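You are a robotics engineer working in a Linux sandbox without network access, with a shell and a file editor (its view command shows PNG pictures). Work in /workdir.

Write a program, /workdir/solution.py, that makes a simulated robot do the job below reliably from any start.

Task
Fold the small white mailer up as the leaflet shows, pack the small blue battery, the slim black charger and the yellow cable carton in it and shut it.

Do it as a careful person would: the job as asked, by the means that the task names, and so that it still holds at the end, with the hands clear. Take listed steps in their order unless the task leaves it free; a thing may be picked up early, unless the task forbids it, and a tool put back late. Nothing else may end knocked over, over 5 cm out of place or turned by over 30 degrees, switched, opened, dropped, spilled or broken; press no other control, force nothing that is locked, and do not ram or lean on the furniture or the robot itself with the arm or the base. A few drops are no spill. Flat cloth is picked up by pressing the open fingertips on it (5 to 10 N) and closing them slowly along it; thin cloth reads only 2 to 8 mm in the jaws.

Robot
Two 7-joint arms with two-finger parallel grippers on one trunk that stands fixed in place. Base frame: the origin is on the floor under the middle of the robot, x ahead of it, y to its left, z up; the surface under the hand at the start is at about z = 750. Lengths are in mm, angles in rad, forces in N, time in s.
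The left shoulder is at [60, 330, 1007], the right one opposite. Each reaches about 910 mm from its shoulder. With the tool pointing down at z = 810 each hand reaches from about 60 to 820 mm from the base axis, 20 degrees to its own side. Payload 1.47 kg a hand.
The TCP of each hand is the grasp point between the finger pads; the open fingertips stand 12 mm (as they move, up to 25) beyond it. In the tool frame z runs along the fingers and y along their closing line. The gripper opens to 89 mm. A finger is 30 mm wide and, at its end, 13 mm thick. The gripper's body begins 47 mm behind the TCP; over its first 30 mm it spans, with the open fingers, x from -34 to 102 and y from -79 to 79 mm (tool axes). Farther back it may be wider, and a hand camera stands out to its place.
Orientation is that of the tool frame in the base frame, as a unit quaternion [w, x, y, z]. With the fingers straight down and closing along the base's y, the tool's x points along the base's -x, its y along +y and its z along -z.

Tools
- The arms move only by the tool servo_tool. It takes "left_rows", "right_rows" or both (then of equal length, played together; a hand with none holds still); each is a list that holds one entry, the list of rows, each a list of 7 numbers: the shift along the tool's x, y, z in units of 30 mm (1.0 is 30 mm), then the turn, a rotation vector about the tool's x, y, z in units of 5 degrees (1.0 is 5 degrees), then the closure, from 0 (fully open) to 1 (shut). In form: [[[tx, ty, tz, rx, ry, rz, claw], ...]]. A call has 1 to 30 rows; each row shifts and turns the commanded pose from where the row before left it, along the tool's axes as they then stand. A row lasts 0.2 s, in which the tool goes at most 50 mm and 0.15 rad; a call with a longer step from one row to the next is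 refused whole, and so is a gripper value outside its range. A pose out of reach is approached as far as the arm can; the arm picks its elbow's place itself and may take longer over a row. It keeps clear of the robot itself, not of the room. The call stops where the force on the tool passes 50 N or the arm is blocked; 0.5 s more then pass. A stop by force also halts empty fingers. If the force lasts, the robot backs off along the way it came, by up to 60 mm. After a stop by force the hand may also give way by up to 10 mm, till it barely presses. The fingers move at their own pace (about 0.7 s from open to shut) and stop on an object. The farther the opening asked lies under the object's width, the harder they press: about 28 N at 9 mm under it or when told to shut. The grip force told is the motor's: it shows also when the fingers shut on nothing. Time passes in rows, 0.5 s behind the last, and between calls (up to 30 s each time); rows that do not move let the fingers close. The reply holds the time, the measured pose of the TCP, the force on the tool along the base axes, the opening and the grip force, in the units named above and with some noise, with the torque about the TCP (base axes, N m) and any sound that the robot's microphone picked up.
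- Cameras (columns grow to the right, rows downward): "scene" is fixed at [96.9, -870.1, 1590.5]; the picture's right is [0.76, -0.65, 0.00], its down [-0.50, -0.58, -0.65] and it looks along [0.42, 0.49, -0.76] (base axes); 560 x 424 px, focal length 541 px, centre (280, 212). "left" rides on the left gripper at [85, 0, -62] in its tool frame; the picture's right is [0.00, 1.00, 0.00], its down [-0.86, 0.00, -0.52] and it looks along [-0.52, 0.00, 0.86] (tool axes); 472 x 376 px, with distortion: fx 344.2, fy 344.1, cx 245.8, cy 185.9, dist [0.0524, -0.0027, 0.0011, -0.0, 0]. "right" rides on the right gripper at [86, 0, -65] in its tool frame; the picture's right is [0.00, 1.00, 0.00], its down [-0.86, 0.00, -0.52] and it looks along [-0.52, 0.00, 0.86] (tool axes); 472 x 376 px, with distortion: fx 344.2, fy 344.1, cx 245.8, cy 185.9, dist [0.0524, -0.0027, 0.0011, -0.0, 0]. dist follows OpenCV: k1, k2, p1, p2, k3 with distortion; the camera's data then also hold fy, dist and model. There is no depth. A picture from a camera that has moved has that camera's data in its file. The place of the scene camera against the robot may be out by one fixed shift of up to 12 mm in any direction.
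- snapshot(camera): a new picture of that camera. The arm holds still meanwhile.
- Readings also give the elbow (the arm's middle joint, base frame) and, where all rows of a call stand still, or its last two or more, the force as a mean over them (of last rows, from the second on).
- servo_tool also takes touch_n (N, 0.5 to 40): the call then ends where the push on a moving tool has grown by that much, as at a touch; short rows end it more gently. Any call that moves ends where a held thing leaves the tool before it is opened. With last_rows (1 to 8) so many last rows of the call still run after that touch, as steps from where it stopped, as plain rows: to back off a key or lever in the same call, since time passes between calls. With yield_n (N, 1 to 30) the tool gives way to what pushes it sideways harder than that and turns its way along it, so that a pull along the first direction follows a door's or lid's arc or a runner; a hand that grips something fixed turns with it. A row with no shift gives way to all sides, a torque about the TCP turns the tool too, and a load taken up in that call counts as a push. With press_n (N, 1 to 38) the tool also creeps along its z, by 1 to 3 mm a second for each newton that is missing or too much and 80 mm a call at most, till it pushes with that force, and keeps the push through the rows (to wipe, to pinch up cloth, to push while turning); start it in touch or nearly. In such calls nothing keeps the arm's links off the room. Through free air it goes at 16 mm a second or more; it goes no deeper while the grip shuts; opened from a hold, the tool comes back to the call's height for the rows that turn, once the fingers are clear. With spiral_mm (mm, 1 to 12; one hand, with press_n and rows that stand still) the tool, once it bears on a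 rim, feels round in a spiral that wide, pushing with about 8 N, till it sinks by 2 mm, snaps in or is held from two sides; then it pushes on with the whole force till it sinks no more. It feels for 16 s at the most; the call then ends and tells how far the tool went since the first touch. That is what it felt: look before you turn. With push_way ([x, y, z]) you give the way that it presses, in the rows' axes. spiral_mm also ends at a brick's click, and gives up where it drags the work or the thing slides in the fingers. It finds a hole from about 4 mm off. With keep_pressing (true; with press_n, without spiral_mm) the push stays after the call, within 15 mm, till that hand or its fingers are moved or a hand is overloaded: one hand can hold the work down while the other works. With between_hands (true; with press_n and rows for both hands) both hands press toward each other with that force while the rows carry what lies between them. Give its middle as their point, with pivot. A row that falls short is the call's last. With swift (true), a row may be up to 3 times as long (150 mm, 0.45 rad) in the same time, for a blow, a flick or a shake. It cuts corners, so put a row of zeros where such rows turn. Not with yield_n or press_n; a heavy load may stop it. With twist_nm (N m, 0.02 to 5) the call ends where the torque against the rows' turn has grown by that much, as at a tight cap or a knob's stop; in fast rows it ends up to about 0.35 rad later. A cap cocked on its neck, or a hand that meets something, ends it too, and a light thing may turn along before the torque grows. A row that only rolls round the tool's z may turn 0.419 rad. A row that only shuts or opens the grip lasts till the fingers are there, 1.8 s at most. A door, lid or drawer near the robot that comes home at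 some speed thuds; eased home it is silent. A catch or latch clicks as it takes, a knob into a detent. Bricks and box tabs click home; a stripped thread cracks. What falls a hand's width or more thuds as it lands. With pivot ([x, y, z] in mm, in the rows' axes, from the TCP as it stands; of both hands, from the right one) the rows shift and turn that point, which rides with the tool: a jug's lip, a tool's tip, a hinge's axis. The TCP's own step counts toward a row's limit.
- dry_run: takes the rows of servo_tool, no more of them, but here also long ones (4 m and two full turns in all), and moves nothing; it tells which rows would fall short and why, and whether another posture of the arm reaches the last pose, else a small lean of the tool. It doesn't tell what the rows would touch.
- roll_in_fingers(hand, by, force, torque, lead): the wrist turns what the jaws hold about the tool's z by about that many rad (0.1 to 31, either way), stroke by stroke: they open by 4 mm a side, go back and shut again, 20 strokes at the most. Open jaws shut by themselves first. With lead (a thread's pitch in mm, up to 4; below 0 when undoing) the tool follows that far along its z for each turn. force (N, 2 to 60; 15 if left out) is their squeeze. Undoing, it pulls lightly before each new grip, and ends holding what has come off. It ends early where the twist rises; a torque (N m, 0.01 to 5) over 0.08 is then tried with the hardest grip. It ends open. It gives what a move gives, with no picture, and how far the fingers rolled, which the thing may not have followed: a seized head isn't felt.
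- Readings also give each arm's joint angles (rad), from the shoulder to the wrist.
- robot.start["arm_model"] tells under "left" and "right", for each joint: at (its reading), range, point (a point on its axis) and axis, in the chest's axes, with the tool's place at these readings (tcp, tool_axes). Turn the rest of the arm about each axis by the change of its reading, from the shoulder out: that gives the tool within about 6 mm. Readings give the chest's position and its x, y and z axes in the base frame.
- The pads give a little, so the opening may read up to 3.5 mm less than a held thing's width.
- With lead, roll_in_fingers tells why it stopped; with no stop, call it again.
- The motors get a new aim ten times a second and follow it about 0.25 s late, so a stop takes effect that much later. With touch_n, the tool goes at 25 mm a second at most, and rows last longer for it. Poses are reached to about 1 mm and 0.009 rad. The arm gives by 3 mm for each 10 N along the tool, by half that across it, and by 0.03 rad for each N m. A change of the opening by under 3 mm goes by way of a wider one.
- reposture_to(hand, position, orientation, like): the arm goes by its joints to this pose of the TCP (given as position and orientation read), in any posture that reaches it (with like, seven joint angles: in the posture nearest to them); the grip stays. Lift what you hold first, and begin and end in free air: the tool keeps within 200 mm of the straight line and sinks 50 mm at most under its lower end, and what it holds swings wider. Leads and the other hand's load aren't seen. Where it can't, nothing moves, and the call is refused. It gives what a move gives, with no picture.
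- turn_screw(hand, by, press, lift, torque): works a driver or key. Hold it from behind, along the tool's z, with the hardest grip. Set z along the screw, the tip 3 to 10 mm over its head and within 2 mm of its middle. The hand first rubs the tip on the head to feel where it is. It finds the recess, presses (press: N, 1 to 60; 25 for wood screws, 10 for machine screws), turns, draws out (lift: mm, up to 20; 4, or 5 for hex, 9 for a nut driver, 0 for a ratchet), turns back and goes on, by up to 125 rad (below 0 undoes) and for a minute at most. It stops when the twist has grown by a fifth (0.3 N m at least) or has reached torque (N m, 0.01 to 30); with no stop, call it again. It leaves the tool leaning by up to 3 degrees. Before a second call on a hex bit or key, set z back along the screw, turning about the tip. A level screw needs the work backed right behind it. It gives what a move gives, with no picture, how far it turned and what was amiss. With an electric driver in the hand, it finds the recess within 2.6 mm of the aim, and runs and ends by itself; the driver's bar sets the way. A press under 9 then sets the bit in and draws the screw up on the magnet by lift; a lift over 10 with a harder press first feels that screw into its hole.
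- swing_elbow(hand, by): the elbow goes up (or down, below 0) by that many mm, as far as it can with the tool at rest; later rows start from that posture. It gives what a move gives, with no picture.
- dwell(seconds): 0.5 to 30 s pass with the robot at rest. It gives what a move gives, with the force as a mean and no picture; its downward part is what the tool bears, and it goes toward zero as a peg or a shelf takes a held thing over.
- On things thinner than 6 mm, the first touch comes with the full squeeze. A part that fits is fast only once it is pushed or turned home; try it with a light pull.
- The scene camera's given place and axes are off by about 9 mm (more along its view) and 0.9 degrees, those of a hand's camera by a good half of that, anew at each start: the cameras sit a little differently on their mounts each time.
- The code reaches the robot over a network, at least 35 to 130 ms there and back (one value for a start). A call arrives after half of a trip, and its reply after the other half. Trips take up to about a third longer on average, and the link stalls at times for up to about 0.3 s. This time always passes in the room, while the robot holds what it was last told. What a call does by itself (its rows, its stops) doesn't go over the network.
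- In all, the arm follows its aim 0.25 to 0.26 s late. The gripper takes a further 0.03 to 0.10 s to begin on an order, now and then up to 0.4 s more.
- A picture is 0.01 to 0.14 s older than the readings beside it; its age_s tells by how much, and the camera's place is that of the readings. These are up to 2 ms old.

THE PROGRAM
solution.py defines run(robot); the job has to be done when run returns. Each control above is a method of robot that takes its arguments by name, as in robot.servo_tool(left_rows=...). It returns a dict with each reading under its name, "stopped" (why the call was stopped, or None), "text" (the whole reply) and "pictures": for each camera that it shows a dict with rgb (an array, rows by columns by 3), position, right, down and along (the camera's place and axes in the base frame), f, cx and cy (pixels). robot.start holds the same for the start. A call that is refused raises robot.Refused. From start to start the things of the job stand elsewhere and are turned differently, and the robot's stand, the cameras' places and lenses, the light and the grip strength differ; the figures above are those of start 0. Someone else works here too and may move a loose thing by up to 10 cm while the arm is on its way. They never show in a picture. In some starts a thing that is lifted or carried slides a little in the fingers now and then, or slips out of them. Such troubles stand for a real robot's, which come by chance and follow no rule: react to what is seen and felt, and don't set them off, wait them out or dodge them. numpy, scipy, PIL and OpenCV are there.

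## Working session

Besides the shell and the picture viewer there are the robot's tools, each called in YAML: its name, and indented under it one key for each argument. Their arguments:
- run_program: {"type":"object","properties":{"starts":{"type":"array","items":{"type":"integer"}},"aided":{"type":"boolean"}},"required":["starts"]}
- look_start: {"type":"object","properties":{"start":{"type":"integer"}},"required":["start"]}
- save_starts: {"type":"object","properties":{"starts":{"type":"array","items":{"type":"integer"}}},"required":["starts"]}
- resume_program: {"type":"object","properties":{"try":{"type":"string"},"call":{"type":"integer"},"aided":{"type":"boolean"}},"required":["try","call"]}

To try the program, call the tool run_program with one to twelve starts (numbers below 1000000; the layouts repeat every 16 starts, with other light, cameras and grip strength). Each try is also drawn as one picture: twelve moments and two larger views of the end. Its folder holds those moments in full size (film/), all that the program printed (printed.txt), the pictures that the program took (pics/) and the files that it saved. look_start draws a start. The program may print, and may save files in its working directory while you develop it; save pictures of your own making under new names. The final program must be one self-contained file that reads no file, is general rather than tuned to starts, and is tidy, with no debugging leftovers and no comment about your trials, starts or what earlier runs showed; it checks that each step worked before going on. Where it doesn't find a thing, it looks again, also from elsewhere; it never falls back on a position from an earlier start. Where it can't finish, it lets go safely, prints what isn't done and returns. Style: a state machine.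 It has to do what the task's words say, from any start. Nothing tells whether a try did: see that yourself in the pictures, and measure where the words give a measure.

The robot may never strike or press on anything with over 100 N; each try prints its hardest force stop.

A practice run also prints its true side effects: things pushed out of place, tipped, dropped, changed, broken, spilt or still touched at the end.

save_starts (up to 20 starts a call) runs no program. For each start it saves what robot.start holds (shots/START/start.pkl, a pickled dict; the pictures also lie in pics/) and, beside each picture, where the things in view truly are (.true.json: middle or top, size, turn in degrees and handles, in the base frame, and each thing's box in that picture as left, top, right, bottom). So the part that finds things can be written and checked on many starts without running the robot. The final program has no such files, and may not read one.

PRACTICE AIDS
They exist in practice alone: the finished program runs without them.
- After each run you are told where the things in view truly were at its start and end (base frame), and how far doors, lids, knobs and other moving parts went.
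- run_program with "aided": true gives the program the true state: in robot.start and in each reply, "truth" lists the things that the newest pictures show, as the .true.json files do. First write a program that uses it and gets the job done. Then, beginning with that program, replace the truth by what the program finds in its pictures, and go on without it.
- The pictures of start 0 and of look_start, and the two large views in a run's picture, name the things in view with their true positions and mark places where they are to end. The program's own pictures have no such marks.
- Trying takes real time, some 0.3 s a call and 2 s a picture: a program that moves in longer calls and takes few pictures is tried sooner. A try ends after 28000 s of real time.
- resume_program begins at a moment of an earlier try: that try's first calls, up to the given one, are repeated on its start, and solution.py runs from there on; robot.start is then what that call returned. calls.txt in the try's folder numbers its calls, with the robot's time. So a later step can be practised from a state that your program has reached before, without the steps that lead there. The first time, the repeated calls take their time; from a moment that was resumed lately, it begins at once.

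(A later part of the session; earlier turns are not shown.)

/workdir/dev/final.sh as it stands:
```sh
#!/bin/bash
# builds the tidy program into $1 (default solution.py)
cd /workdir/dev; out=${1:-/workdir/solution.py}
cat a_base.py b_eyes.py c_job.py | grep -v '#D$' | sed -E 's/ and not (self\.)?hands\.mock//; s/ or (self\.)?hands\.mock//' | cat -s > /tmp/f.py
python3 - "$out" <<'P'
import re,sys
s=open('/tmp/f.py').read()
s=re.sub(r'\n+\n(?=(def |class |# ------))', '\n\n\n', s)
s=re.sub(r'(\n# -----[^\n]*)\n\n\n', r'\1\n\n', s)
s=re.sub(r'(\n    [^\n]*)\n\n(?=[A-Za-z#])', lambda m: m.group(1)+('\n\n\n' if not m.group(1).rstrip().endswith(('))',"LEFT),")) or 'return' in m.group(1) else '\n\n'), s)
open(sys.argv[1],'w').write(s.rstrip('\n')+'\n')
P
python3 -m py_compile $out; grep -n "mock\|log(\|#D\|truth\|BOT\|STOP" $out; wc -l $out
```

run_program:
  starts: [224,225,226,232,233,237]
  aided: true

```text
start 224: the program ran to its end; ended at 826 s after 424 calls; force stops 0; side effects: none; picture: runs/106_start224/film.png
truly, at the start (base frame, mm): small white mailer middle [433.0, -15.0, 751.0], turned -122.0 degrees; small blue battery middle [664.0, 162.0, 759.0], turned 31.0 degrees; small white mailer inside top [436.0, -17.0, 753.0], turned -122.0 degrees; slim black charger middle [604.0, -228.0, 758.0], turned -109.0 degrees; yellow cable carton middle [686.0, -320.0, 758.0], turned 59.0 degrees; small white mailer left front ear middle [420.0, 120.0, 751.0], turned to -0.0 degrees (shut 90.0, open 0.0); small white mailer left outer wall middle [496.0, 87.0, 751.0], turned to -0.0 degrees (shut 90.0, open 0.0); small white mailer left wall top middle [515.0, 117.0, 751.0], turned to -0.0 degrees (shut 90.0, open 0.0); small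 white mailer left inner wall middle [533.0, 146.0, 751.0], turned to -0.0 degrees (shut 90.0, open 0.0); small white mailer right lid wing middle [519.0, -186.0, 751.0], turned to 0.0 degrees (shut 90.0, open 0.0); small white mailer front wall middle [362.0, 29.0, 751.0], turned to 0.0 degrees (shut 90.0, open 0.0); small white mailer left back ear middle [559.0, 33.0, 751.0], turned to 0.0 degrees (shut 90.0, open 0.0); small white mailer right back ear middle [445.0, -149.0, 751.0], turned to 0.0 degrees (shut 90.0, open 0.0); mailer leaflet middle [590.0, -623.0, 883.0], turned -96.0 degrees; small white mailer right inner wall middle [333.0, -175.0, 751.0], turned to -0.0 degrees (shut 90.0, open 0.0); small white mailer back wall middle [503.0, -59.0, 751.0], turned to -0.0 degrees (shut 90.0, open 0.0)
truly, at the end (base frame, mm): small white mailer left wall top middle [378.0, 57.0, 815.0], turned to 85.7 degrees (shut 90.0, open 0.0); small white mailer left outer wall middle [378.0, 60.0, 783.0], turned to 89.6 degrees (shut 90.0, open 0.0); small white mailer left lid wing middle [379.0, 49.0, 789.0], turned to 89.7 degrees (shut 90.0, open 0.0); small white mailer left inner wall middle [378.0, 53.0, 784.0], turned to 93.6 degrees (shut 90.0, open 0.0); small white mailer left front ear middle [345.0, 57.0, 784.0], turned to 89.4 degrees (shut 90.0, open 0.0); small white mailer right wall top middle [377.0, -114.0, 814.0], turned to 90.4 degrees (shut 90.0, open 0.0); small white mailer lid middle [378.0, -28.0, 812.0], turned to 91.9 degrees (shut 90.0, open 0.0); small white mailer right outer wall middle [377.0, -117.0, 783.0], turned to 89.6 degrees (shut 90.0, open 0.0); small white mailer right lid wing middle [379.0, -106.0, 789.0], turned to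 89.9 degrees (shut 90.0, open 0.0); small white mailer right front ear middle [344.0, -113.0, 784.0], turned to 89.7 degrees (shut 90.0, open 0.0); small white mailer right inner wall middle [377.0, -110.0, 784.0], turned to 88.9 degrees (shut 90.0, open 0.0); small white mailer back wall middle [428.0, -29.0, 783.0], turned to 90.7 degrees (shut 90.0, open 0.0); small white mailer tuck flap middle [328.0, -28.0, 782.0], turned to 87.5 degrees (shut 90.0, open 0.0); small white mailer front wall middle [322.0, -28.0, 783.0], turned to 83.9 degrees (shut 90.0, open 0.0); mailer leaflet middle [590.0, -623.0, 883.0], turned -96.0 degrees
truly, parts that move: small white mailer left front ear turns from 90 (shut) to 0 (open) degrees: -0 at the start, -0.3 to 172 on the way, 89.4 at the end; small white mailer left outer wall turns from 90 (shut) to 0 (open) degrees: -0 at the start, -0 to 91.1 on the way, 89.6 at the end; small white mailer left wall top turns from 90 (shut) to 0 (open) degrees: -0 at the start, -0 to 96.5 on the way, 85.7 at the end; small white mailer left inner wall turns from 90 (shut) to 0 (open) degrees: -0 at the start, -0 to 107.5 on the way, 93.6 at the end; small white mailer right lid wing turns from 90 (shut) to 0 (open) degrees: 0 at the start, 0 to 172 on the way, 89.9 at the end; small white mailer front wall turns from 90 (shut) to 0 (open) degrees: 0 at the start, 0 to 130.6 on the way, 83.9 at the end; small white mailer left back ear turns from 90 (shut) to 0 (open) degrees: 0 at the start, -45.5 to 172 on the way, 89.5 at the end; small white mailer right back ear turns from 90 (shut) to 0 (open) degrees: 0 at the start, -45.5 to 172 on the way, 89.5 at the end
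Trouble in "fold the left side": INJECTED at call 149
Trouble in "pack the cable carton": INJECTED at call 284
Trouble in "fold the flap": INJECTED at call 373
The mailer is folded, packed and shut.

start 225: the program ran to its end; ended at 888 s after 436 calls; force stops 0; side effects: none; picture: runs/106_start225/film.png
truly, at the start (base frame, mm): small white mailer middle [592.0, -20.0, 751.0], turned 159.0 degrees; small blue battery middle [719.0, 205.0, 759.0], turned -171.0 degrees; small white mailer inside top [591.0, -24.0, 753.0], turned 159.0 degrees; slim black charger middle [636.0, -304.0, 758.0], turned 56.0 degrees; yellow cable carton middle [799.0, -206.0, 758.0], turned -159.0 degrees; small white mailer tuck flap middle [507.0, -247.0, 751.0], turned to -0.0 degrees (shut 90.0, open 0.0); small white mailer lid middle [534.0, -174.0, 751.0], turned to -0.0 degrees (shut 90.0, open 0.0); small white mailer right lid wing middle [440.0, -138.0, 751.0], turned to 0.0 degrees (shut 90.0, open 0.0); small white mailer back wall middle [563.0, -98.0, 751.0], turned to -0.0 degrees (shut 90.0, open 0.0); small white mailer left lid wing middle [628.0, -209.0, 751.0], turned to 0.0 degrees (shut 90.0, open 0.0); small white mailer right back ear middle [463.0, -58.0, 751.0], turned to 0.0 degrees (shut 90.0, open 0.0); small white mailer left back ear middle [664.0, -135.0, 751.0], turned to 0.0 degrees (shut 90.0, open 0.0); small white mailer right front ear middle [521.0, 94.0, 751.0], turned to -0.0 degrees (shut 90.0, open 0.0); small white mailer right inner wall middle [416.0, 47.0, 751.0], turned to -0.0 degrees (shut 90.0, open 0.0); small white mailer right wall top middle [448.0, 35.0, 751.0], turned to -0.0 degrees (shut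 90.0, open 0.0); small white mailer right outer wall middle [480.0, 22.0, 751.0], turned to -0.0 degrees (shut 90.0, open 0.0)
truly, at the end (base frame, mm): small white mailer left wall top middle [450.0, 94.0, 814.0], turned to 93.5 degrees (shut 90.0, open 0.0); small white mailer left outer wall middle [450.0, 97.0, 783.0], turned to 89.6 degrees (shut 90.0, open 0.0); small white mailer left lid wing middle [454.0, 86.0, 789.0], turned to 90.4 degrees (shut 90.0, open 0.0); small white mailer left inner wall middle [450.0, 90.0, 783.0], turned to 85.9 degrees (shut 90.0, open 0.0); small white mailer left front ear middle [419.0, 94.0, 784.0], turned to 89.4 degrees (shut 90.0, open 0.0); small white mailer right wall top middle [451.0, -76.0, 814.0], turned to 93.4 degrees (shut 90.0, open 0.0); small white mailer lid middle [453.0, 9.0, 812.0], turned to 93.2 degrees (shut 90.0, open 0.0); small white mailer right outer wall middle [451.0, -80.0, 783.0], turned to 89.5 degrees (shut 90.0, open 0.0); small white mailer right lid wing middle [454.0, -68.0, 789.0], turned to 90.4 degrees (shut 90.0, open 0.0); small white mailer right front ear middle [419.0, -76.0, 784.0], turned to 89.4 degrees (shut 90.0, open 0.0); small white mailer right inner wall middle [451.0, -72.0, 783.0], turned to 85.9 degrees (shut 90.0, open 0.0); small white mailer back wall middle [502.0, 9.0, 783.0], turned to 89.4 degrees (shut 90.0, open 0.0); small white mailer tuck flap middle [403.0, 9.0, 782.0], turned to 86.1 degrees (shut 90.0, open 0.0); small white mailer front wall middle [396.0, 9.0, 783.0], turned to 84.6 degrees (shut 90.0, open 0.0)
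truly, parts that move: small white mailer tuck flap turns from 90 (shut) to 0 (open) degrees: -0 at the start, -0.1 to 110.9 on the way, 86.1 at the end; small white mailer lid turns from 90 (shut) to 0 (open) degrees: -0 at the start, -7.3 to 93.5 on the way, 93.2 at the end; small white mailer right lid wing turns from 90 (shut) to 0 (open) degrees: 0 at the start, 0 to 172 on the way, 90.4 at the end; small white mailer back wall turns from 90 (shut) to 0 (open) degrees: -0 at the start, -0 to 153.5 on the way, 89.4 at the end; small white mailer left lid wing turns from 90 (shut) to 0 (open) degrees: 0 at the start, 0 to 172 on the way, 90.4 at the end; small white mailer right back ear turns from 90 (shut) to 0 (open) degrees: 0 at the start, -44.3 to 172 on the way, 89.4 at the end; small white mailer left back ear turns from 90 (shut) to 0 (open) degrees: 0 at the start, -44.3 to 172 on the way, 89.4 at the end; small white mailer right front ear turns from 90 (shut) to 0 (open) degrees: -0 at the start, -32.5 to 172 on the way, 89.4 at the end
Trouble in "fold the right side": INJECTED at call 182
Trouble in "fold the right side": the mailer is not where it was
Trouble in "pack the charger": INJECTED at call 253
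Trouble in "pack the battery": the small blue battery is not in the fingers
Trouble in "pack the battery": INJECTED at call 339
The mailer is folded, packed and shut.

start 226: the program ran to its end; ended at 901 s after 436 calls; force stops 0; side effects: none; picture: runs/106_start226/film.png
truly, at the start (base frame, mm): small white mailer middle [385.0, 43.0, 751.0], turned -105.0 degrees; small blue battery middle [581.0, 199.0, 759.0], turned 66.0 degrees; small white mailer inside top [389.0, 42.0, 753.0], turned -105.0 degrees; slim black charger middle [581.0, -183.0, 758.0], turned 5.0 degrees; yellow cable carton middle [589.0, -277.0, 758.0], turned 8.0 degrees; small white mailer right lid wing middle [519.0, -96.0, 751.0], turned to 0.0 degrees (shut 90.0, open 0.0); small white mailer right back ear middle [437.0, -82.0, 751.0], turned to 0.0 degrees (shut 90.0, open 0.0); small white mailer tuck flap middle [619.0, -19.0, 751.0], turned to -0.0 degrees (shut 90.0, open 0.0); small white mailer lid middle [544.0, 1.0, 751.0], turned to -0.0 degrees (shut 90.0, open 0.0); small white mailer left front ear middle [333.0, 167.0, 751.0], turned to -0.0 degrees (shut 90.0, open 0.0); small white mailer left outer wall middle [415.0, 159.0, 751.0], turned to -0.0 degrees (shut 90.0, open 0.0); small white mailer right inner wall middle [337.0, -140.0, 751.0], turned to -0.0 degrees (shut 90.0, open 0.0); small white mailer left wall top middle [424.0, 192.0, 751.0], turned to -0.0 degrees (shut 90.0, open 0.0); small white mailer right wall top middle [346.0, -107.0, 751.0], turned to -0.0 degrees (shut 90.0, open 0.0); small white mailer front wall middle [305.0, 64.0, 751.0], turned to 0.0 degrees (shut 90.0, open 0.0); small white mailer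 right outer wall middle [355.0, -73.0, 751.0], turned to -0.0 degrees (shut 90.0, open 0.0)
truly, at the end (base frame, mm): small white mailer left wall top middle [377.0, 115.0, 815.0], turned to 90.4 degrees (shut 90.0, open 0.0); small white mailer left outer wall middle [377.0, 118.0, 783.0], turned to 89.5 degrees (shut 90.0, open 0.0); small white mailer left lid wing middle [380.0, 107.0, 789.0], turned to 90.6 degrees (shut 90.0, open 0.0); small white mailer left inner wall middle [377.0, 111.0, 784.0], turned to 89.0 degrees (shut 90.0, open 0.0); small white mailer left front ear middle [345.0, 116.0, 784.0], turned to 89.4 degrees (shut 90.0, open 0.0); small white mailer right wall top middle [374.0, -55.0, 814.0], turned to 92.9 degrees (shut 90.0, open 0.0); small white mailer lid middle [378.0, 30.0, 812.0], turned to 92.9 degrees (shut 90.0, open 0.0); small white mailer right outer wall middle [374.0, -59.0, 783.0], turned to 89.6 degrees (shut 90.0, open 0.0); small white mailer right lid wing middle [377.0, -47.0, 789.0], turned to 90.8 degrees (shut 90.0, open 0.0); small white mailer right front ear middle [342.0, -55.0, 784.0], turned to 89.4 degrees (shut 90.0, open 0.0); small white mailer right inner wall middle [374.0, -52.0, 784.0], turned to 86.4 degrees (shut 90.0, open 0.0); small white mailer back wall middle [427.0, 29.0, 783.0], turned to 89.8 degrees (shut 90.0, open 0.0); small white mailer tuck flap middle [328.0, 31.0, 782.0], turned to 86.4 degrees (shut 90.0, open 0.0); small white mailer front wall middle [321.0, 31.0, 783.0], turned to 84.5 degrees (shut 90.0, open 0.0); red switch of the socket block middle [430.0, 455.0, 778.0], turned to -12.0 degrees (shut -12.0, open 12.0); mailer leaflet middle [591.0, -554.0, 883.0],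 turned -93.0 degrees
truly, parts that move: small white mailer right lid wing turns from 90 (shut) to 0 (open) degrees: 0 at the start, 0 to 172 on the way, 90.8 at the end; small white mailer right back ear turns from 90 (shut) to 0 (open) degrees: 0 at the start, -54.6 to 172 on the way, 89.4 at the end; small white mailer tuck flap turns from 90 (shut) to 0 (open) degrees: -0 at the start, -0.3 to 110.7 on the way, 86.4 at the end; small white mailer lid turns from 90 (shut) to 0 (open) degrees: -0 at the start, -6.6 to 92.9 on the way, 92.9 at the end; small white mailer left front ear turns from 90 (shut) to 0 (open) degrees: -0 at the start, -37 to 172 on the way, 89.4 at the end; small white mailer left outer wall turns from 90 (shut) to 0 (open) degrees: -0 at the start, -0 to 90.4 on the way, 89.5 at the end; small white mailer right inner wall turns from 90 (shut) to 0 (open) degrees: -0 at the start, -0.1 to 100.6 on the way, 86.4 at the end; small white mailer left wall top turns from 90 (shut) to 0 (open) degrees: -0 at the start, -0 to 97.2 on the way, 90.4 at the end
Trouble in "fold the right ears": the mailer is not where it was
Trouble in "fold the left side": INJECTED at call 179
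Trouble in "pack the charger": INJECTED at call 286
Trouble in "fold the left wing": INJECTED at call 357
The mailer is folded, packed and shut.

start 232: the program ran to its end; ended at 727 s after 371 calls; force stops 0; side effects: none; picture: runs/106_start232/film.png
truly, at the start (base frame, mm): small white mailer middle [484.0, 35.0, 751.0], turned -89.0 degrees; small blue battery middle [651.0, 280.0, 759.0], turned -34.0 degrees; small white mailer inside top [488.0, 35.0, 753.0], turned -89.0 degrees; slim black charger middle [575.0, -246.0, 758.0], turned 107.0 degrees; yellow cable carton middle [587.0, -321.0, 758.0], turned -111.0 degrees; small white mailer right inner wall middle [486.0, -154.0, 751.0], turned to 0.0 degrees (shut 90.0, open 0.0); small white mailer right wall top middle [485.0, -120.0, 751.0], turned to -0.0 degrees (shut 90.0, open 0.0); small white mailer right outer wall middle [485.0, -85.0, 751.0], turned to -0.0 degrees (shut 90.0, open 0.0); small white mailer right front ear middle [403.0, -74.0, 751.0], turned to -0.0 degrees (shut 90.0, open 0.0); small white mailer left front ear middle [401.0, 141.0, 751.0], turned to -0.0 degrees (shut 90.0, open 0.0); small white mailer left outer wall middle [482.0, 155.0, 751.0], turned to -0.0 degrees (shut 90.0, open 0.0); small white mailer left wall top middle [482.0, 190.0, 751.0], turned to -0.0 degrees (shut 90.0, open 0.0); small white mailer left inner wall middle [481.0, 224.0, 751.0], turned to 0.0 degrees (shut 90.0, open 0.0); small white mailer front wall middle [401.0, 34.0, 751.0], turned to 0.0 degrees (shut 90.0, open 0.0); small white mailer left back ear middle [564.0, 143.0, 751.0], turned to 0.0 degrees (shut 90.0, open 0.0); small white mailer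 right back ear middle [566.0, -72.0, 751.0], turned to 0.0 degrees (shut 90.0, open 0.0)
truly, at the end (base frame, mm): small white mailer left wall top middle [397.0, 104.0, 814.0], turned to 91.2 degrees (shut 90.0, open 0.0); small white mailer left outer wall middle [397.0, 107.0, 783.0], turned to 89.5 degrees (shut 90.0, open 0.0); small white mailer left lid wing middle [401.0, 96.0, 789.0], turned to 89.9 degrees (shut 90.0, open 0.0); small white mailer left inner wall middle [397.0, 100.0, 784.0], turned to 88.2 degrees (shut 90.0, open 0.0); small white mailer left front ear middle [365.0, 103.0, 784.0], turned to 89.4 degrees (shut 90.0, open 0.0); small white mailer right wall top middle [401.0, -66.0, 814.0], turned to 93.2 degrees (shut 90.0, open 0.0); small white mailer lid middle [402.0, 19.0, 812.0], turned to 93.9 degrees (shut 90.0, open 0.0); small white mailer right outer wall middle [401.0, -70.0, 783.0], turned to 89.5 degrees (shut 90.0, open 0.0); small white mailer right lid wing middle [405.0, -58.0, 789.0], turned to 90.9 degrees (shut 90.0, open 0.0); small white mailer right front ear middle [369.0, -67.0, 784.0], turned to 89.4 degrees (shut 90.0, open 0.0); small white mailer right inner wall middle [401.0, -63.0, 783.0], turned to 86.2 degrees (shut 90.0, open 0.0); small white mailer right back ear middle [431.0, -66.0, 782.0], turned to 89.4 degrees (shut 90.0, open 0.0); small white mailer back wall middle [451.0, 20.0, 783.0], turned to 88.7 degrees (shut 90.0, open 0.0); small white mailer tuck flap middle [351.0, 17.0, 782.0], turned to 85.2 degrees (shut 90.0, open 0.0); small white mailer front wall middle [344.0, 17.0, 783.0], turned to 84.5 degrees (shut 90.0, open 0.0)
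truly, parts that move: small white mailer right inner wall turns from 90 (shut) to 0 (open) degrees: 0 at the start, -0.2 to 106.3 on the way, 86.2 at the end; small white mailer right wall top turns from 90 (shut) to 0 (open) degrees: -0 at the start, -1.2 to 95.8 on the way, 93.2 at the end; small white mailer right outer wall turns from 90 (shut) to 0 (open) degrees: -0 at the start, -0 to 90.7 on the way, 89.5 at the end; small white mailer right front ear turns from 90 (shut) to 0 (open) degrees: -0 at the start, -32.6 to 172 on the way, 89.4 at the end; small white mailer left front ear turns from 90 (shut) to 0 (open) degrees: -0 at the start, -32.6 to 172 on the way, 89.4 at the end; small white mailer left outer wall turns from 90 (shut) to 0 (open) degrees: -0 at the start, -0 to 90.8 on the way, 89.5 at the end; small white mailer left wall top turns from 90 (shut) to 0 (open) degrees: -0 at the start, -0 to 95 on the way, 91.2 at the end; small white mailer left inner wall turns from 90 (shut) to 0 (open) degrees: 0 at the start, 0 to 101.1 on the way, 88.2 at the end
Trouble in "fold the right ears": INJECTED at call 103
Trouble in "pack the cable carton": INJECTED at call 263
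The mailer is folded, packed and shut.

start 233: the program ran to its end; ended at 922 s after 459 calls; force stops 0; side effects: none; picture: runs/106_start233/film.png
truly, at the start (base frame, mm): small white mailer middle [613.0, 115.0, 751.0], turned 3.0 degrees; small blue battery middle [635.0, 436.0, 759.0], turned 129.0 degrees; small white mailer inside top [613.0, 119.0, 753.0], turned 3.0 degrees; slim black charger middle [742.0, -61.0, 758.0], turned -30.0 degrees; yellow cable carton middle [733.0, -169.0, 758.0], turned 28.0 degrees; small white mailer left lid wing middle [504.0, 273.0, 751.0], turned to 0.0 degrees (shut 90.0, open 0.0); small white mailer left back ear middle [501.0, 190.0, 751.0], turned to 0.0 degrees (shut 90.0, open 0.0); small white mailer left inner wall middle [425.0, 104.0, 751.0], turned to -0.0 degrees (shut 90.0, open 0.0); small white mailer left wall top middle [459.0, 106.0, 751.0], turned to -0.0 degrees (shut 90.0, open 0.0); small white mailer left outer wall middle [494.0, 108.0, 751.0], turned to -0.0 degrees (shut 90.0, open 0.0); small white mailer lid middle [603.0, 280.0, 751.0], turned to -0.0 degrees (shut 90.0, open 0.0); small white mailer back wall middle [608.0, 199.0, 751.0], turned to -0.0 degrees (shut 90.0, open 0.0); small white mailer tuck flap middle [599.0, 357.0, 751.0], turned to -0.0 degrees (shut 90.0, open 0.0); small white mailer left front ear middle [511.0, 28.0, 751.0], turned to -0.0 degrees (shut 90.0, open 0.0); red switch of the socket block middle [530.0, 555.0, 778.0], turned to -12.0 degrees (shut -12.0, open 12.0); small white mailer front wall middle [618.0, 33.0, 751.0], turned to 0.0 degrees (shut 90.0, open 0.0)
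truly, at the end (base frame, mm): small white mailer left wall top middle [455.0, 175.0, 815.0], turned to 85.2 degrees (shut 90.0, open 0.0); small white mailer left outer wall middle [455.0, 179.0, 783.0], turned to 89.5 degrees (shut 90.0, open 0.0); small white mailer left lid wing middle [460.0, 167.0, 789.0], turned to 89.7 degrees (shut 90.0, open 0.0); small white mailer left inner wall middle [455.0, 171.0, 784.0], turned to 94.1 degrees (shut 90.0, open 0.0); small white mailer left front ear middle [423.0, 175.0, 784.0], turned to 89.4 degrees (shut 90.0, open 0.0); small white mailer right wall top middle [453.0, 5.0, 814.0], turned to 92.5 degrees (shut 90.0, open 0.0); small white mailer lid middle [458.0, 90.0, 812.0], turned to 94.2 degrees (shut 90.0, open 0.0); small white mailer right outer wall middle [453.0, 1.0, 783.0], turned to 89.5 degrees (shut 90.0, open 0.0); small white mailer right lid wing middle [458.0, 13.0, 789.0], turned to 89.5 degrees (shut 90.0, open 0.0); small white mailer right front ear middle [422.0, 5.0, 784.0], turned to 89.4 degrees (shut 90.0, open 0.0); small white mailer right inner wall middle [453.0, 9.0, 784.0], turned to 86.9 degrees (shut 90.0, open 0.0); small white mailer right back ear middle [483.0, 5.0, 782.0], turned to 89.4 degrees (shut 90.0, open 0.0); small white mailer back wall middle [507.0, 89.0, 783.0], turned to 88.4 degrees (shut 90.0, open 0.0); small white mailer tuck flap middle [407.0, 91.0, 782.0], turned to 85.0 degrees (shut 90.0, open 0.0); small white mailer front wall middle [400.0, 91.0, 783.0], turned to 84.4 degrees (shut 90.0, open 0.0); mailer leaflet middle [689.0, -443.0, 883.0], turned -88.0 degrees
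truly, parts that move: small white mailer left lid wing turns from 90 (shut) to 0 (open) degrees: 0 at the start, 0 to 172 on the way, 89.7 at the end; small white mailer left back ear turns from 90 (shut) to 0 (open) degrees: 0 at the start, -42.4 to 172 on the way, 89.4 at the end; small white mailer left inner wall turns from 90 (shut) to 0 (open) degrees: -0 at the start, -0 to 109.5 on the way, 94.1 at the end; small white mailer left wall top turns from 90 (shut) to 0 (open) degrees: -0 at the start, -0 to 96.2 on the way, 85.2 at the end; small white mailer left outer wall turns from 90 (shut) to 0 (open) degrees: -0 at the start, -0 to 90.7 on the way, 89.5 at the end; small white mailer lid turns from 90 (shut) to 0 (open) degrees: -0 at the start, -5.6 to 94.4 on the way, 94.2 at the end; small white mailer back wall turns from 90 (shut) to 0 (open) degrees: -0 at the start, -0 to 153.1 on the way, 88.4 at the end; small white mailer tuck flap turns from 90 (shut) to 0 (open) degrees: -0 at the start, -1.2 to 111.6 on the way, 85 at the end
Trouble in "fold the left side": INJECTED at call 167
Trouble in "pack the charger": INJECTED at call 268
Trouble in "pack the charger": the slim black charger is not in the fingers
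Trouble in "pack the battery": INJECTED at call 361
The mailer is folded, packed and shut.

start 237: the program ran to its end; ended at 852 s after 424 calls; force stops 0; side effects: none; picture: runs/106_start237/film.png
truly, at the start (base frame, mm): small white mailer middle [457.0, -38.0, 751.0], turned 162.0 degrees; small blue battery middle [528.0, 151.0, 759.0], turned 45.0 degrees; small white mailer inside top [456.0, -41.0, 753.0], turned 162.0 degrees; slim black charger middle [645.0, -216.0, 758.0], turned -44.0 degrees; yellow cable carton middle [636.0, -340.0, 758.0], turned -56.0 degrees; small white mailer tuck flap middle [384.0, -268.0, 751.0], turned to -0.0 degrees (shut 90.0, open 0.0); small white mailer left lid wing middle [503.0, -225.0, 751.0], turned to 0.0 degrees (shut 90.0, open 0.0); small white mailer lid middle [408.0, -194.0, 751.0], turned to -0.0 degrees (shut 90.0, open 0.0); small white mailer right front ear middle [380.0, 73.0, 751.0], turned to -0.0 degrees (shut 90.0, open 0.0); small white mailer front wall middle [482.0, 41.0, 751.0], turned to 0.0 degrees (shut 90.0, open 0.0); small white mailer right lid wing middle [312.0, -164.0, 751.0], turned to 0.0 degrees (shut 90.0, open 0.0); small white mailer left back ear middle [535.0, -148.0, 751.0], turned to 0.0 degrees (shut 90.0, open 0.0); small white mailer back wall middle [432.0, -117.0, 751.0], turned to -0.0 degrees (shut 90.0, open 0.0); small white mailer right outer wall middle [343.0, -1.0, 751.0], turned to -0.0 degrees (shut 90.0, open 0.0); small white mailer left front ear middle [585.0, 8.0, 751.0], turned to -0.0 degrees (shut 90.0, open 0.0); small white mailer right wall top middle [310.0, 9.0, 751.0], turned to -0.0 degrees (shut 90.0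, open 0.0)
truly, at the end (base frame, mm): small white mailer left wall top middle [379.0, 42.0, 815.0], turned to 84.3 degrees (shut 90.0, open 0.0); small white mailer left outer wall middle [379.0, 46.0, 783.0], turned to 89.6 degrees (shut 90.0, open 0.0); small white mailer left lid wing middle [382.0, 34.0, 789.0], turned to 90.3 degrees (shut 90.0, open 0.0); small white mailer left inner wall middle [379.0, 39.0, 785.0], turned to 95.0 degrees (shut 90.0, open 0.0); small white mailer right wall top middle [379.0, -128.0, 814.0], turned to 94.2 degrees (shut 90.0, open 0.0); small white mailer lid middle [381.0, -43.0, 812.0], turned to 93.0 degrees (shut 90.0, open 0.0); small white mailer right outer wall middle [379.0, -131.0, 783.0], turned to 89.6 degrees (shut 90.0, open 0.0); small white mailer right lid wing middle [382.0, -120.0, 789.0], turned to 89.9 degrees (shut 90.0, open 0.0); small white mailer right inner wall middle [379.0, -124.0, 783.0], turned to 85.1 degrees (shut 90.0, open 0.0); small white mailer back wall middle [431.0, -43.0, 783.0], turned to 89.6 degrees (shut 90.0, open 0.0); small white mailer tuck flap middle [331.0, -43.0, 782.0], turned to 86.4 degrees (shut 90.0, open 0.0); small white mailer front wall middle [327.0, -43.0, 783.0], turned to 89.1 degrees (shut 90.0, open 0.0); mailer leaflet middle [544.0, -620.0, 883.0], turned -90.0 degrees
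truly, parts that move: small white mailer tuck flap turns from 90 (shut) to 0 (open) degrees: -0 at the start, -0.3 to 110.6 on the way, 86.4 at the end; small white mailer left lid wing turns from 90 (shut) to 0 (open) degrees: 0 at the start, 0 to 172 on the way, 90.3 at the end; small white mailer lid turns from 90 (shut) to 0 (open) degrees: -0 at the start, -6.2 to 93.1 on the way, 93 at the end; small white mailer right front ear turns from 90 (shut) to 0 (open) degrees: -0 at the start, -31.2 to 172 on the way, 89.4 at the end; small white mailer front wall turns from 90 (shut) to 0 (open) degrees: 0 at the start, 0 to 148.3 on the way, 89.1 at the end; small white mailer right lid wing turns from 90 (shut) to 0 (open) degrees: 0 at the start, 0 to 172 on the way, 89.9 at the end; small white mailer left back ear turns from 90 (shut) to 0 (open) degrees: 0 at the start, -36.8 to 172 on the way, 89.4 at the end; small white mailer back wall turns from 90 (shut) to 0 (open) degrees: -0 at the start, -0 to 151.5 on the way, 89.6 at the end
Trouble in "fold the right side": INJECTED at call 198
Trouble in "pack the cable carton": INJECTED at call 278
Trouble in "pack the battery": INJECTED at call 318
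The mailer is folded, packed and shut.
```

```bash
cd /workdir && dev/final.sh && awk 'length>120' solution.py; python3 dev/lint.py solution.py; grep -n "#D\|mock\|log(\|STOP\|open(" solution.py | head; cp solution.py dev/final_v7.py; cp dev/c_job.py dev/c_job_v7.py; wc -l solution.py; diff dev/final_v6.py solution.py | grep -c '^[<>]'; for s in 242 243 244 245 248 249 251 254 255 256 263 266; do ls -d runs/*_start$s 2>/dev/null; done
```

```text
1870 /workdir/solution.py
1870 solution.py
52
```

run_program:
  starts: [242,243,244,245,248,249,251,254,255,256,263,266]

```text
start 242: the program ran to its end; ended at 740 s after 368 calls; force stops 0; side effects: none; picture: runs/107_start242/film.png
truly, at the start (base frame, mm): small white mailer middle [385.0, 43.0, 751.0], turned -105.0 degrees; small blue battery middle [581.0, 199.0, 759.0], turned 66.0 degrees; small white mailer inside top [389.0, 42.0, 753.0], turned -105.0 degrees; slim black charger middle [581.0, -183.0, 758.0], turned 5.0 degrees; yellow cable carton middle [589.0, -277.0, 758.0], turned 8.0 degrees; small white mailer left back ear middle [491.0, 126.0, 751.0], turned to 0.0 degrees (shut 90.0, open 0.0); small white mailer left outer wall middle [415.0, 159.0, 751.0], turned to -0.0 degrees (shut 90.0, open 0.0); small white mailer left wall top middle [424.0, 192.0, 751.0], turned to -0.0 degrees (shut 90.0, open 0.0); small white mailer back wall middle [466.0, 22.0, 751.0], turned to -0.0 degrees (shut 90.0, open 0.0); small white mailer left inner wall middle [433.0, 225.0, 751.0], turned to -0.0 degrees (shut 90.0, open 0.0); small white mailer left front ear middle [333.0, 167.0, 751.0], turned to -0.0 degrees (shut 90.0, open 0.0); small white mailer left lid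 wing middle [569.0, 98.0, 751.0], turned to 0.0 degrees (shut 90.0, open 0.0); small white mailer front wall middle [305.0, 64.0, 751.0], turned to 0.0 degrees (shut 90.0, open 0.0); small white mailer lid middle [544.0, 1.0, 751.0], turned to -0.0 degrees (shut 90.0, open 0.0); small white mailer right inner wall middle [337.0, -140.0, 751.0], turned to -0.0 degrees (shut 90.0, open 0.0); small white mailer right back ear middle [437.0, -82.0, 751.0], turned to 0.0 degrees (shut 90.0, open 0.0)
truly, at the end (base frame, mm): small white mailer left wall top middle [381.0, 103.0, 814.0], turned to 92.4 degrees (shut 90.0, open 0.0); small white mailer left outer wall middle [381.0, 106.0, 783.0], turned to 89.6 degrees (shut 90.0, open 0.0); small white mailer left lid wing middle [384.0, 95.0, 789.0], turned to 90.3 degrees (shut 90.0, open 0.0); small white mailer left inner wall middle [381.0, 99.0, 784.0], turned to 87.0 degrees (shut 90.0, open 0.0); small white mailer left front ear middle [350.0, 104.0, 783.0], turned to 89.4 degrees (shut 90.0, open 0.0); small white mailer right wall top middle [374.0, -67.0, 814.0], turned to 94.8 degrees (shut 90.0, open 0.0); small white mailer lid middle [379.0, 18.0, 812.0], turned to 92.7 degrees (shut 90.0, open 0.0); small white mailer right outer wall middle [374.0, -70.0, 783.0], turned to 89.6 degrees (shut 90.0, open 0.0); small white mailer right lid wing middle [377.0, -59.0, 789.0], turned to 90.8 degrees (shut 90.0, open 0.0); small white mailer right inner wall middle [374.0, -63.0, 783.0], turned to 84.5 degrees (shut 90.0, open 0.0); small white mailer right front ear middle [343.0, -66.0, 783.0], turned to 89.5 degrees (shut 90.0, open 0.0); small white mailer back wall middle [429.0, 16.0, 783.0], turned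 to 89.9 degrees (shut 90.0, open 0.0); small white mailer tuck flap middle [329.0, 20.0, 782.0], turned to 86.6 degrees (shut 90.0, open 0.0); small white mailer front wall middle [323.0, 20.0, 783.0], turned to 85.0 degrees (shut 90.0, open 0.0); mailer leaflet middle [591.0, -554.0, 883.0], turned -93.0 degrees
truly, parts that move: small white mailer left back ear turns from 90 (shut) to 0 (open) degrees: 0 at the start, -44.2 to 172 on the way, 89.4 at the end; small white mailer left outer wall turns from 90 (shut) to 0 (open) degrees: -0 at the start, -0 to 90.6 on the way, 89.6 at the end; small white mailer left wall top turns from 90 (shut) to 0 (open) degrees: -0 at the start, -0 to 97.1 on the way, 92.4 at the end; small white mailer back wall turns from 90 (shut) to 0 (open) degrees: -0 at the start, -0 to 153.6 on the way, 89.9 at the end; small white mailer left inner wall turns from 90 (shut) to 0 (open) degrees: -0 at the start, -0 to 102.5 on the way, 87 at the end; small white mailer left front ear turns from 90 (shut) to 0 (open) degrees: -0 at the start, -31.6 to 172 on the way, 89.4 at the end; small white mailer left lid wing turns from 90 (shut) to 0 (open) degrees: 0 at the start, 0 to 172 on the way, 90.3 at the end; small white mailer front wall turns from 90 (shut) to 0 (open) degrees: 0 at the start, 0 to 148.2 on the way, 85 at the end
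Trouble in "pack the cable carton": the yellow cable carton is not in the fingers
The mailer is folded, packed and shut.

start 243: the program ran to its end; ended at 708 s after 341 calls; force stops 0; side effects: none; picture: runs/107_start243/film.png
truly, at the start (base frame, mm): small white mailer middle [473.0, -58.0, 751.0], turned -69.0 degrees; small blue battery middle [569.0, 198.0, 759.0], turned -42.0 degrees; small white mailer inside top [477.0, -56.0, 753.0], turned -69.0 degrees; slim black charger middle [677.0, -167.0, 758.0], turned -6.0 degrees; yellow cable carton middle [684.0, -325.0, 758.0], turned -42.0 degrees; small white mailer left wall top middle [417.0, 86.0, 751.0], turned to -0.0 degrees (shut 90.0, open 0.0); small white mailer left inner wall middle [404.0, 118.0, 751.0], turned to -0.0 degrees (shut 90.0, open 0.0); small white mailer left outer wall middle [429.0, 54.0, 751.0], turned to -0.0 degrees (shut 90.0, open 0.0); small white mailer left back ear middle [510.0, 72.0, 751.0], turned to 0.0 degrees (shut 90.0, open 0.0); small white mailer left front ear middle [358.0, 13.0, 751.0], turned to -0.0 degrees (shut 90.0, open 0.0); small white mailer left lid wing middle [590.0, 95.0, 751.0], turned to 0.0 degrees (shut 90.0, open 0.0); small white mailer back wall middle [551.0, -27.0, 751.0], turned to -0.0 degrees (shut 90.0, open 0.0); small white mailer right front ear middle [436.0, -188.0, 751.0], turned to -0.0 degrees (shut 90.0, open 0.0); small white mailer front wall middle [396.0, -88.0, 751.0], turned to 0.0 degrees (shut 90.0, open 0.0); small white mailer right inner wall middle [542.0, -234.0, 751.0], turned to -0.0 degrees (shut 90.0, open 0.0); small white mailer lid middle [626.0, 2.0, 751.0],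 turned to -0.0 degrees (shut 90.0, open 0.0)
truly, at the end (base frame, mm): small white mailer left wall top middle [376.0, 40.0, 814.0], turned to 90.5 degrees (shut 90.0, open 0.0); small white mailer left outer wall middle [376.0, 44.0, 783.0], turned to 89.6 degrees (shut 90.0, open 0.0); small white mailer left lid wing middle [378.0, 32.0, 789.0], turned to 90.2 degrees (shut 90.0, open 0.0); small white mailer left inner wall middle [376.0, 36.0, 784.0], turned to 88.8 degrees (shut 90.0, open 0.0); small white mailer left front ear middle [344.0, 41.0, 784.0], turned to 89.4 degrees (shut 90.0, open 0.0); small white mailer right wall top middle [370.0, -130.0, 814.0], turned to 93.3 degrees (shut 90.0, open 0.0); small white mailer lid middle [375.0, -45.0, 812.0], turned to 92.5 degrees (shut 90.0, open 0.0); small white mailer right outer wall middle [370.0, -133.0, 783.0], turned to 89.6 degrees (shut 90.0, open 0.0); small white mailer right lid wing middle [373.0, -121.0, 789.0], turned to 91.2 degrees (shut 90.0, open 0.0); small white mailer right front ear middle [339.0, -129.0, 784.0], turned to 89.4 degrees (shut 90.0, open 0.0); small white mailer right inner wall middle [371.0, -126.0, 783.0], turned to 86.0 degrees (shut 90.0, open 0.0); small white mailer back wall middle [425.0, -47.0, 783.0], turned to 90.2 degrees (shut 90.0, open 0.0); small white mailer tuck flap middle [325.0, -43.0, 782.0], turned to 86.9 degrees (shut 90.0, open 0.0); small white mailer front wall middle [319.0, -43.0, 783.0], turned to 84.5 degrees (shut 90.0, open 0.0); mailer leaflet middle [601.0, -613.0, 883.0], turned -95.0 degrees
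truly, parts that move: small white mailer left wall top turns from 90 (shut) to 0 (open) degrees: -0 at the start, -0 to 97.5 on the way, 90.5 at the end; small white mailer left inner wall turns from 90 (shut) to 0 (open) degrees: -0 at the start, -0 to 106.7 on the way, 88.8 at the end; small white mailer left outer wall turns from 90 (shut) to 0 (open) degrees: -0 at the start, -0 to 90.6 on the way, 89.6 at the end; small white mailer left back ear turns from 90 (shut) to 0 (open) degrees: 0 at the start, -47.5 to 172 on the way, 89.4 at the end; small white mailer left front ear turns from 90 (shut) to 0 (open) degrees: -0 at the start, -0 to 172 on the way, 89.4 at the end; small white mailer left lid wing turns from 90 (shut) to 0 (open) degrees: 0 at the start, 0 to 172 on the way, 90.2 at the end; small white mailer back wall turns from 90 (shut) to 0 (open) degrees: -0 at the start, -0 to 154.6 on the way, 90.2 at the end; small white mailer right front ear turns from 90 (shut) to 0 (open) degrees: -0 at the start, -0.4 to 172 on the way, 89.4 at the end
The mailer is folded, packed and shut.

start 244: the program ran to its end; ended at 878 s after 448 calls; force stops 0; side effects: spares pack on the floor; spares pack was dropped, not set down; picture: runs/107_start244/film.png
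truly, at the start (base frame, mm): small white mailer middle [515.0, 186.0, 751.0], turned 159.0 degrees; small blue battery middle [636.0, 347.0, 759.0], turned -174.0 degrees; small white mailer inside top [513.0, 182.0, 753.0], turned 159.0 degrees; slim black charger middle [627.0, -95.0, 758.0], turned -134.0 degrees; yellow cable carton middle [627.0, -180.0, 758.0], turned -80.0 degrees; small white mailer tuck flap middle [427.0, -40.0, 751.0], turned to -0.0 degrees (shut 90.0, open 0.0); small white mailer left lid wing middle [549.0, -3.0, 751.0], turned to 0.0 degrees (shut 90.0, open 0.0); small white mailer lid middle [455.0, 33.0, 751.0], turned to -0.0 degrees (shut 90.0, open 0.0); small white mailer left back ear middle [586.0, 71.0, 751.0], turned to 0.0 degrees (shut 90.0, open 0.0); small white mailer back wall middle [485.0, 108.0, 751.0], turned to -0.0 degrees (shut 90.0, open 0.0); small white mailer right lid wing middle [362.0, 69.0, 751.0], turned to 0.0 degrees (shut 90.0, open 0.0); small white mailer right wall top middle [370.0, 242.0, 751.0], turned to -0.0 degrees (shut 90.0, open 0.0); small white mailer right outer wall middle [403.0, 229.0, 751.0], turned to -0.0 degrees (shut 90.0, open 0.0); small white mailer right inner wall middle [339.0, 254.0, 751.0], turned to -0.0 degrees (shut 90.0, open 0.0); small white mailer right front ear middle [444.0, 301.0, 751.0], turned to -0.0 degrees (shut 90.0, open 0.0); small white mailer right back ear middle [385.0, 149.0, 751.0], turned to 0.0 degrees (shut 90.0, open 0.0)
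truly, at the end (base frame, mm): small white mailer middle [375.0, 95.0, 751.0], turned -91.0 degrees; small white mailer inside top [379.0, 95.0, 753.0], turned -91.0 degrees; slim black charger middle [385.0, 150.0, 761.0], turned -91.0 degrees; yellow cable carton middle [379.0, 45.0, 761.0], turned 89.0 degrees; small white mailer tuck flap middle [446.0, 94.0, 941.0], turned to 1.0 degrees (shut 90.0, open 0.0); small white mailer lid middle [439.0, 94.0, 864.0], turned to 0.8 degrees (shut 90.0, open 0.0); small white mailer right lid wing middle [438.0, -6.0, 864.0], turned to 0.0 degrees (shut 90.0, open 0.0); small white mailer left lid wing middle [439.0, 194.0, 864.0], turned to 1.2 degrees (shut 90.0, open 0.0); small white mailer right wall top middle [374.0, 9.0, 815.0], turned to 89.7 degrees (shut 90.0, open 0.0); small white mailer left wall top middle [376.0, 180.0, 815.0], turned to 88.2 degrees (shut 90.0, open 0.0); small white mailer back wall middle [430.0, 94.0, 783.0], turned to 83.7 degrees (shut 90.0, open 0.0); small white mailer front wall middle [321.0, 95.0, 783.0], turned to 85.5 degrees (shut 90.0, open 0.0); small white mailer right inner wall middle [375.0, 13.0, 784.0], turned to 89.7 degrees (shut 90.0, open 0.0); small white mailer left inner wall middle [376.0, 176.0, 784.0], turned to 91.1 degrees (shut 90.0, open 0.0); small white mailer right back ear middle [407.0, 9.0, 784.0], turned to 89.4 degrees (shut 90.0, open 0.0); small white mailer left back ear middle [409.0, 180.0, 784.0], turned to 89.4 degrees (shut 90.0, open 0.0)
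truly, parts that move: small white mailer tuck flap turns from 90 (shut) to 0 (open) degrees: -0 at the start, -0 to 3 on the way, 1 at the end; small white mailer left lid wing turns from 90 (shut) to 0 (open) degrees: 0 at the start, 0 to 1.3 on the way, 1.2 at the end; small white mailer lid turns from 90 (shut) to 0 (open) degrees: -0 at the start, -0 to 9.2 on the way, 0.8 at the end; small white mailer left back ear turns from 90 (shut) to 0 (open) degrees: 0 at the start, -32.6 to 172 on the way, 89.4 at the end; small white mailer back wall turns from 90 (shut) to 0 (open) degrees: -0 at the start, -0 to 150.6 on the way, 83.7 at the end; small white mailer right lid wing turns from 90 (shut) to 0 (open) degrees: 0 at the start, 0 to 0.1 on the way, 0 at the end; small white mailer right wall top turns from 90 (shut) to 0 (open) degrees: -0 at the start, -1.1 to 91.2 on the way, 89.7 at the end; small white mailer right outer wall turns from 90 (shut) to 0 (open) degrees: -0 at the start, -0 to 90.8 on the way, 89.5 at the end
Trouble in "pack the battery": the small blue battery is not in the fingers
Trouble in "pack the battery": the small blue battery is not to be seen in the mailer
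Trouble in "pack the battery": the small blue battery is not to be seen in the mailer
Trouble in "pack the battery": the small blue battery is not to be seen in the mailer
Trouble in "pack the battery": the small blue battery is not to be seen in the mailer
Trouble in "pack the battery": the small blue battery is not to be seen in the mailer
Trouble in "pack the battery": the small blue battery is not to be seen in the mailer
Trouble in "pack the battery": the small blue battery is not to be seen in the mailer
Not done: pack the battery, fold the left wing, fold the right wing, fold the flap, shut the lid

start 245: the program ran to its end; ended at 722 s after 350 calls; force stops 0; side effects: none; picture: runs/107_start245/film.png
truly, at the start (base frame, mm): small white mailer middle [436.0, 34.0, 751.0], turned -84.0 degrees; small blue battery middle [587.0, 328.0, 759.0], turned -5.0 degrees; small white mailer inside top [440.0, 34.0, 753.0], turned -84.0 degrees; slim black charger middle [631.0, -311.0, 758.0], turned -91.0 degrees; yellow cable carton middle [707.0, -158.0, 758.0], turned -111.0 degrees; small white mailer left front ear middle [344.0, 132.0, 751.0], turned to -0.0 degrees (shut 90.0, open 0.0); small white mailer left outer wall middle [424.0, 153.0, 751.0], turned to -0.0 degrees (shut 90.0, open 0.0); small white mailer left wall top middle [420.0, 188.0, 751.0], turned to -0.0 degrees (shut 90.0, open 0.0); mailer leaflet middle [648.0, -570.0, 883.0], turned -91.0 degrees; small white mailer left inner wall middle [417.0, 221.0, 751.0], turned to -0.0 degrees (shut 90.0, open 0.0); small white mailer front wall middle [354.0, 25.0, 751.0], turned to 0.0 degrees (shut 90.0, open 0.0); small white mailer left back ear middle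 [506.0, 149.0, 751.0], turned to 0.0 degrees (shut 90.0, open 0.0); small white mailer back wall middle [519.0, 42.0, 751.0], turned to -0.0 degrees (shut 90.0, open 0.0); small white mailer right front ear middle [367.0, -82.0, 751.0], turned to -0.0 degrees (shut 90.0, open 0.0); small white mailer left lid wing middle [589.0, 150.0, 751.0], turned to 0.0 degrees (shut 90.0, open 0.0); small white mailer right outer wall middle [449.0, -86.0, 751.0], turned to -0.0 degrees (shut 90.0, open 0.0)
truly, at the end (base frame, mm): small white mailer left wall top middle [385.0, 103.0, 815.0], turned to 89.8 degrees (shut 90.0, open 0.0); small white mailer left outer wall middle [385.0, 106.0, 783.0], turned to 89.5 degrees (shut 90.0, open 0.0); small white mailer left lid wing middle [389.0, 95.0, 789.0], turned to 89.9 degrees (shut 90.0, open 0.0); small white mailer left inner wall middle [385.0, 99.0, 784.0], turned to 89.6 degrees (shut 90.0, open 0.0); small white mailer left front ear middle [353.0, 103.0, 784.0], turned to 89.4 degrees (shut 90.0, open 0.0); small white mailer right wall top middle [387.0, -67.0, 815.0], turned to 89.1 degrees (shut 90.0, open 0.0); small white mailer lid middle [389.0, 18.0, 812.0], turned to 93.4 degrees (shut 90.0, open 0.0); small white mailer right outer wall middle [387.0, -71.0, 783.0], turned to 89.5 degrees (shut 90.0, open 0.0); small white mailer right lid wing middle [390.0, -59.0, 789.0], turned to 90.4 degrees (shut 90.0, open 0.0); small white mailer right inner wall middle [387.0, -64.0, 784.0], turned to 90.3 degrees (shut 90.0, open 0.0); small white mailer right front ear middle [355.0, -68.0, 784.0], turned to 89.4 degrees (shut 90.0, open 0.0); small white mailer back wall middle [438.0, 18.0, 783.0], turned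 to 89.3 degrees (shut 90.0, open 0.0); small white mailer tuck flap middle [338.0, 17.0, 782.0], turned to 85.8 degrees (shut 90.0, open 0.0); small white mailer front wall middle [331.0, 17.0, 782.0], turned to 83.6 degrees (shut 90.0, open 0.0); mailer leaflet middle [648.0, -570.0, 883.0], turned -91.0 degrees
truly, parts that move: small white mailer left front ear turns from 90 (shut) to 0 (open) degrees: -0 at the start, -27.9 to 172 on the way, 89.4 at the end; small white mailer left outer wall turns from 90 (shut) to 0 (open) degrees: -0 at the start, -0 to 90.5 on the way, 89.5 at the end; small white mailer left wall top turns from 90 (shut) to 0 (open) degrees: -0 at the start, -0 to 97.6 on the way, 89.8 at the end; small white mailer left inner wall turns from 90 (shut) to 0 (open) degrees: -0 at the start, -0 to 109.4 on the way, 89.6 at the end; small white mailer front wall turns from 90 (shut) to 0 (open) degrees: 0 at the start, 0 to 147.1 on the way, 83.6 at the end; small white mailer left back ear turns from 90 (shut) to 0 (open) degrees: 0 at the start, -45.9 to 172 on the way, 89.4 at the end; small white mailer back wall turns from 90 (shut) to 0 (open) degrees: -0 at the start, -0 to 154.1 on the way, 89.3 at the end; small white mailer right front ear turns from 90 (shut) to 0 (open) degrees: -0 at the start, -27.9 to 172 on the way, 89.4 at the end
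The mailer is folded, packed and shut.

start 248: the program ran to its end; ended at 679 s after 338 calls; force stops 0; side effects: none; picture: runs/107_start248/film.png
truly, at the start (base frame, mm): small white mailer middle [484.0, 35.0, 751.0], turned -89.0 degrees; small blue battery middle [651.0, 280.0, 759.0], turned -34.0 degrees; small white mailer inside top [488.0, 35.0, 753.0], turned -89.0 degrees; slim black charger middle [575.0, -246.0, 758.0], turned 107.0 degrees; yellow cable carton middle [587.0, -321.0, 758.0], turned -111.0 degrees; small white mailer right inner wall middle [486.0, -154.0, 751.0], turned to 0.0 degrees (shut 90.0, open 0.0); small white mailer right wall top middle [485.0, -120.0, 751.0], turned to -0.0 degrees (shut 90.0, open 0.0); small white mailer right front ear middle [403.0, -74.0, 751.0], turned to -0.0 degrees (shut 90.0, open 0.0); small white mailer right outer wall middle [485.0, -85.0, 751.0], turned to -0.0 degrees (shut 90.0, open 0.0); small white mailer left front ear middle [401.0, 141.0, 751.0], turned to -0.0 degrees (shut 90.0, open 0.0); small white mailer left wall top middle [482.0, 190.0, 751.0], turned to -0.0 degrees (shut 90.0, open 0.0); small white mailer left inner wall middle [481.0, 224.0, 751.0], turned to 0.0 degrees (shut 90.0, open 0.0); small white mailer left outer wall middle [482.0, 155.0, 751.0], turned to -0.0 degrees (shut 90.0, open 0.0); small white mailer right back ear middle [566.0, -72.0, 751.0], turned to 0.0 degrees (shut 90.0, open 0.0); small white mailer left back ear middle [564.0, 143.0, 751.0], turned to 0.0 degrees (shut 90.0, open 0.0); small white mailer front wall middle [401.0, 34.0, 751.0], turned to 0.0 degrees (shut 90.0, open 0.0)
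truly, at the end (base frame, mm): small white mailer left wall top middle [388.0, 105.0, 815.0], turned to 90.2 degrees (shut 90.0, open 0.0); small white mailer left outer wall middle [388.0, 108.0, 783.0], turned to 89.5 degrees (shut 90.0, open 0.0); small white mailer left lid wing middle [391.0, 96.0, 789.0], turned to 90.4 degrees (shut 90.0, open 0.0); small white mailer left inner wall middle [388.0, 101.0, 784.0], turned to 89.2 degrees (shut 90.0, open 0.0); small white mailer left front ear middle [356.0, 105.0, 784.0], turned to 89.4 degrees (shut 90.0, open 0.0); small white mailer right wall top middle [385.0, -66.0, 814.0], turned to 92.0 degrees (shut 90.0, open 0.0); small white mailer lid middle [389.0, 19.0, 812.0], turned to 93.2 degrees (shut 90.0, open 0.0); small white mailer right outer wall middle [385.0, -69.0, 783.0], turned to 89.5 degrees (shut 90.0, open 0.0); small white mailer right lid wing middle [389.0, -57.0, 789.0], turned to 90.4 degrees (shut 90.0, open 0.0); small white mailer right front ear middle [353.0, -65.0, 784.0], turned to 89.4 degrees (shut 90.0, open 0.0); small white mailer right inner wall middle [385.0, -62.0, 784.0], turned to 87.3 degrees (shut 90.0, open 0.0); small white mailer back wall middle [438.0, 19.0, 783.0], turned to 89.4 degrees (shut 90.0, open 0.0); small white mailer tuck flap middle [338.0, 20.0, 782.0], turned to 86.0 degrees (shut 90.0, open 0.0); small white mailer front wall middle [332.0, 20.0, 783.0], turned to 84.3 degrees (shut 90.0, open 0.0); red switch of the socket block middle [480.0, 405.0, 778.0], turned to -12.0 degrees (shut -12.0, open 12.0)
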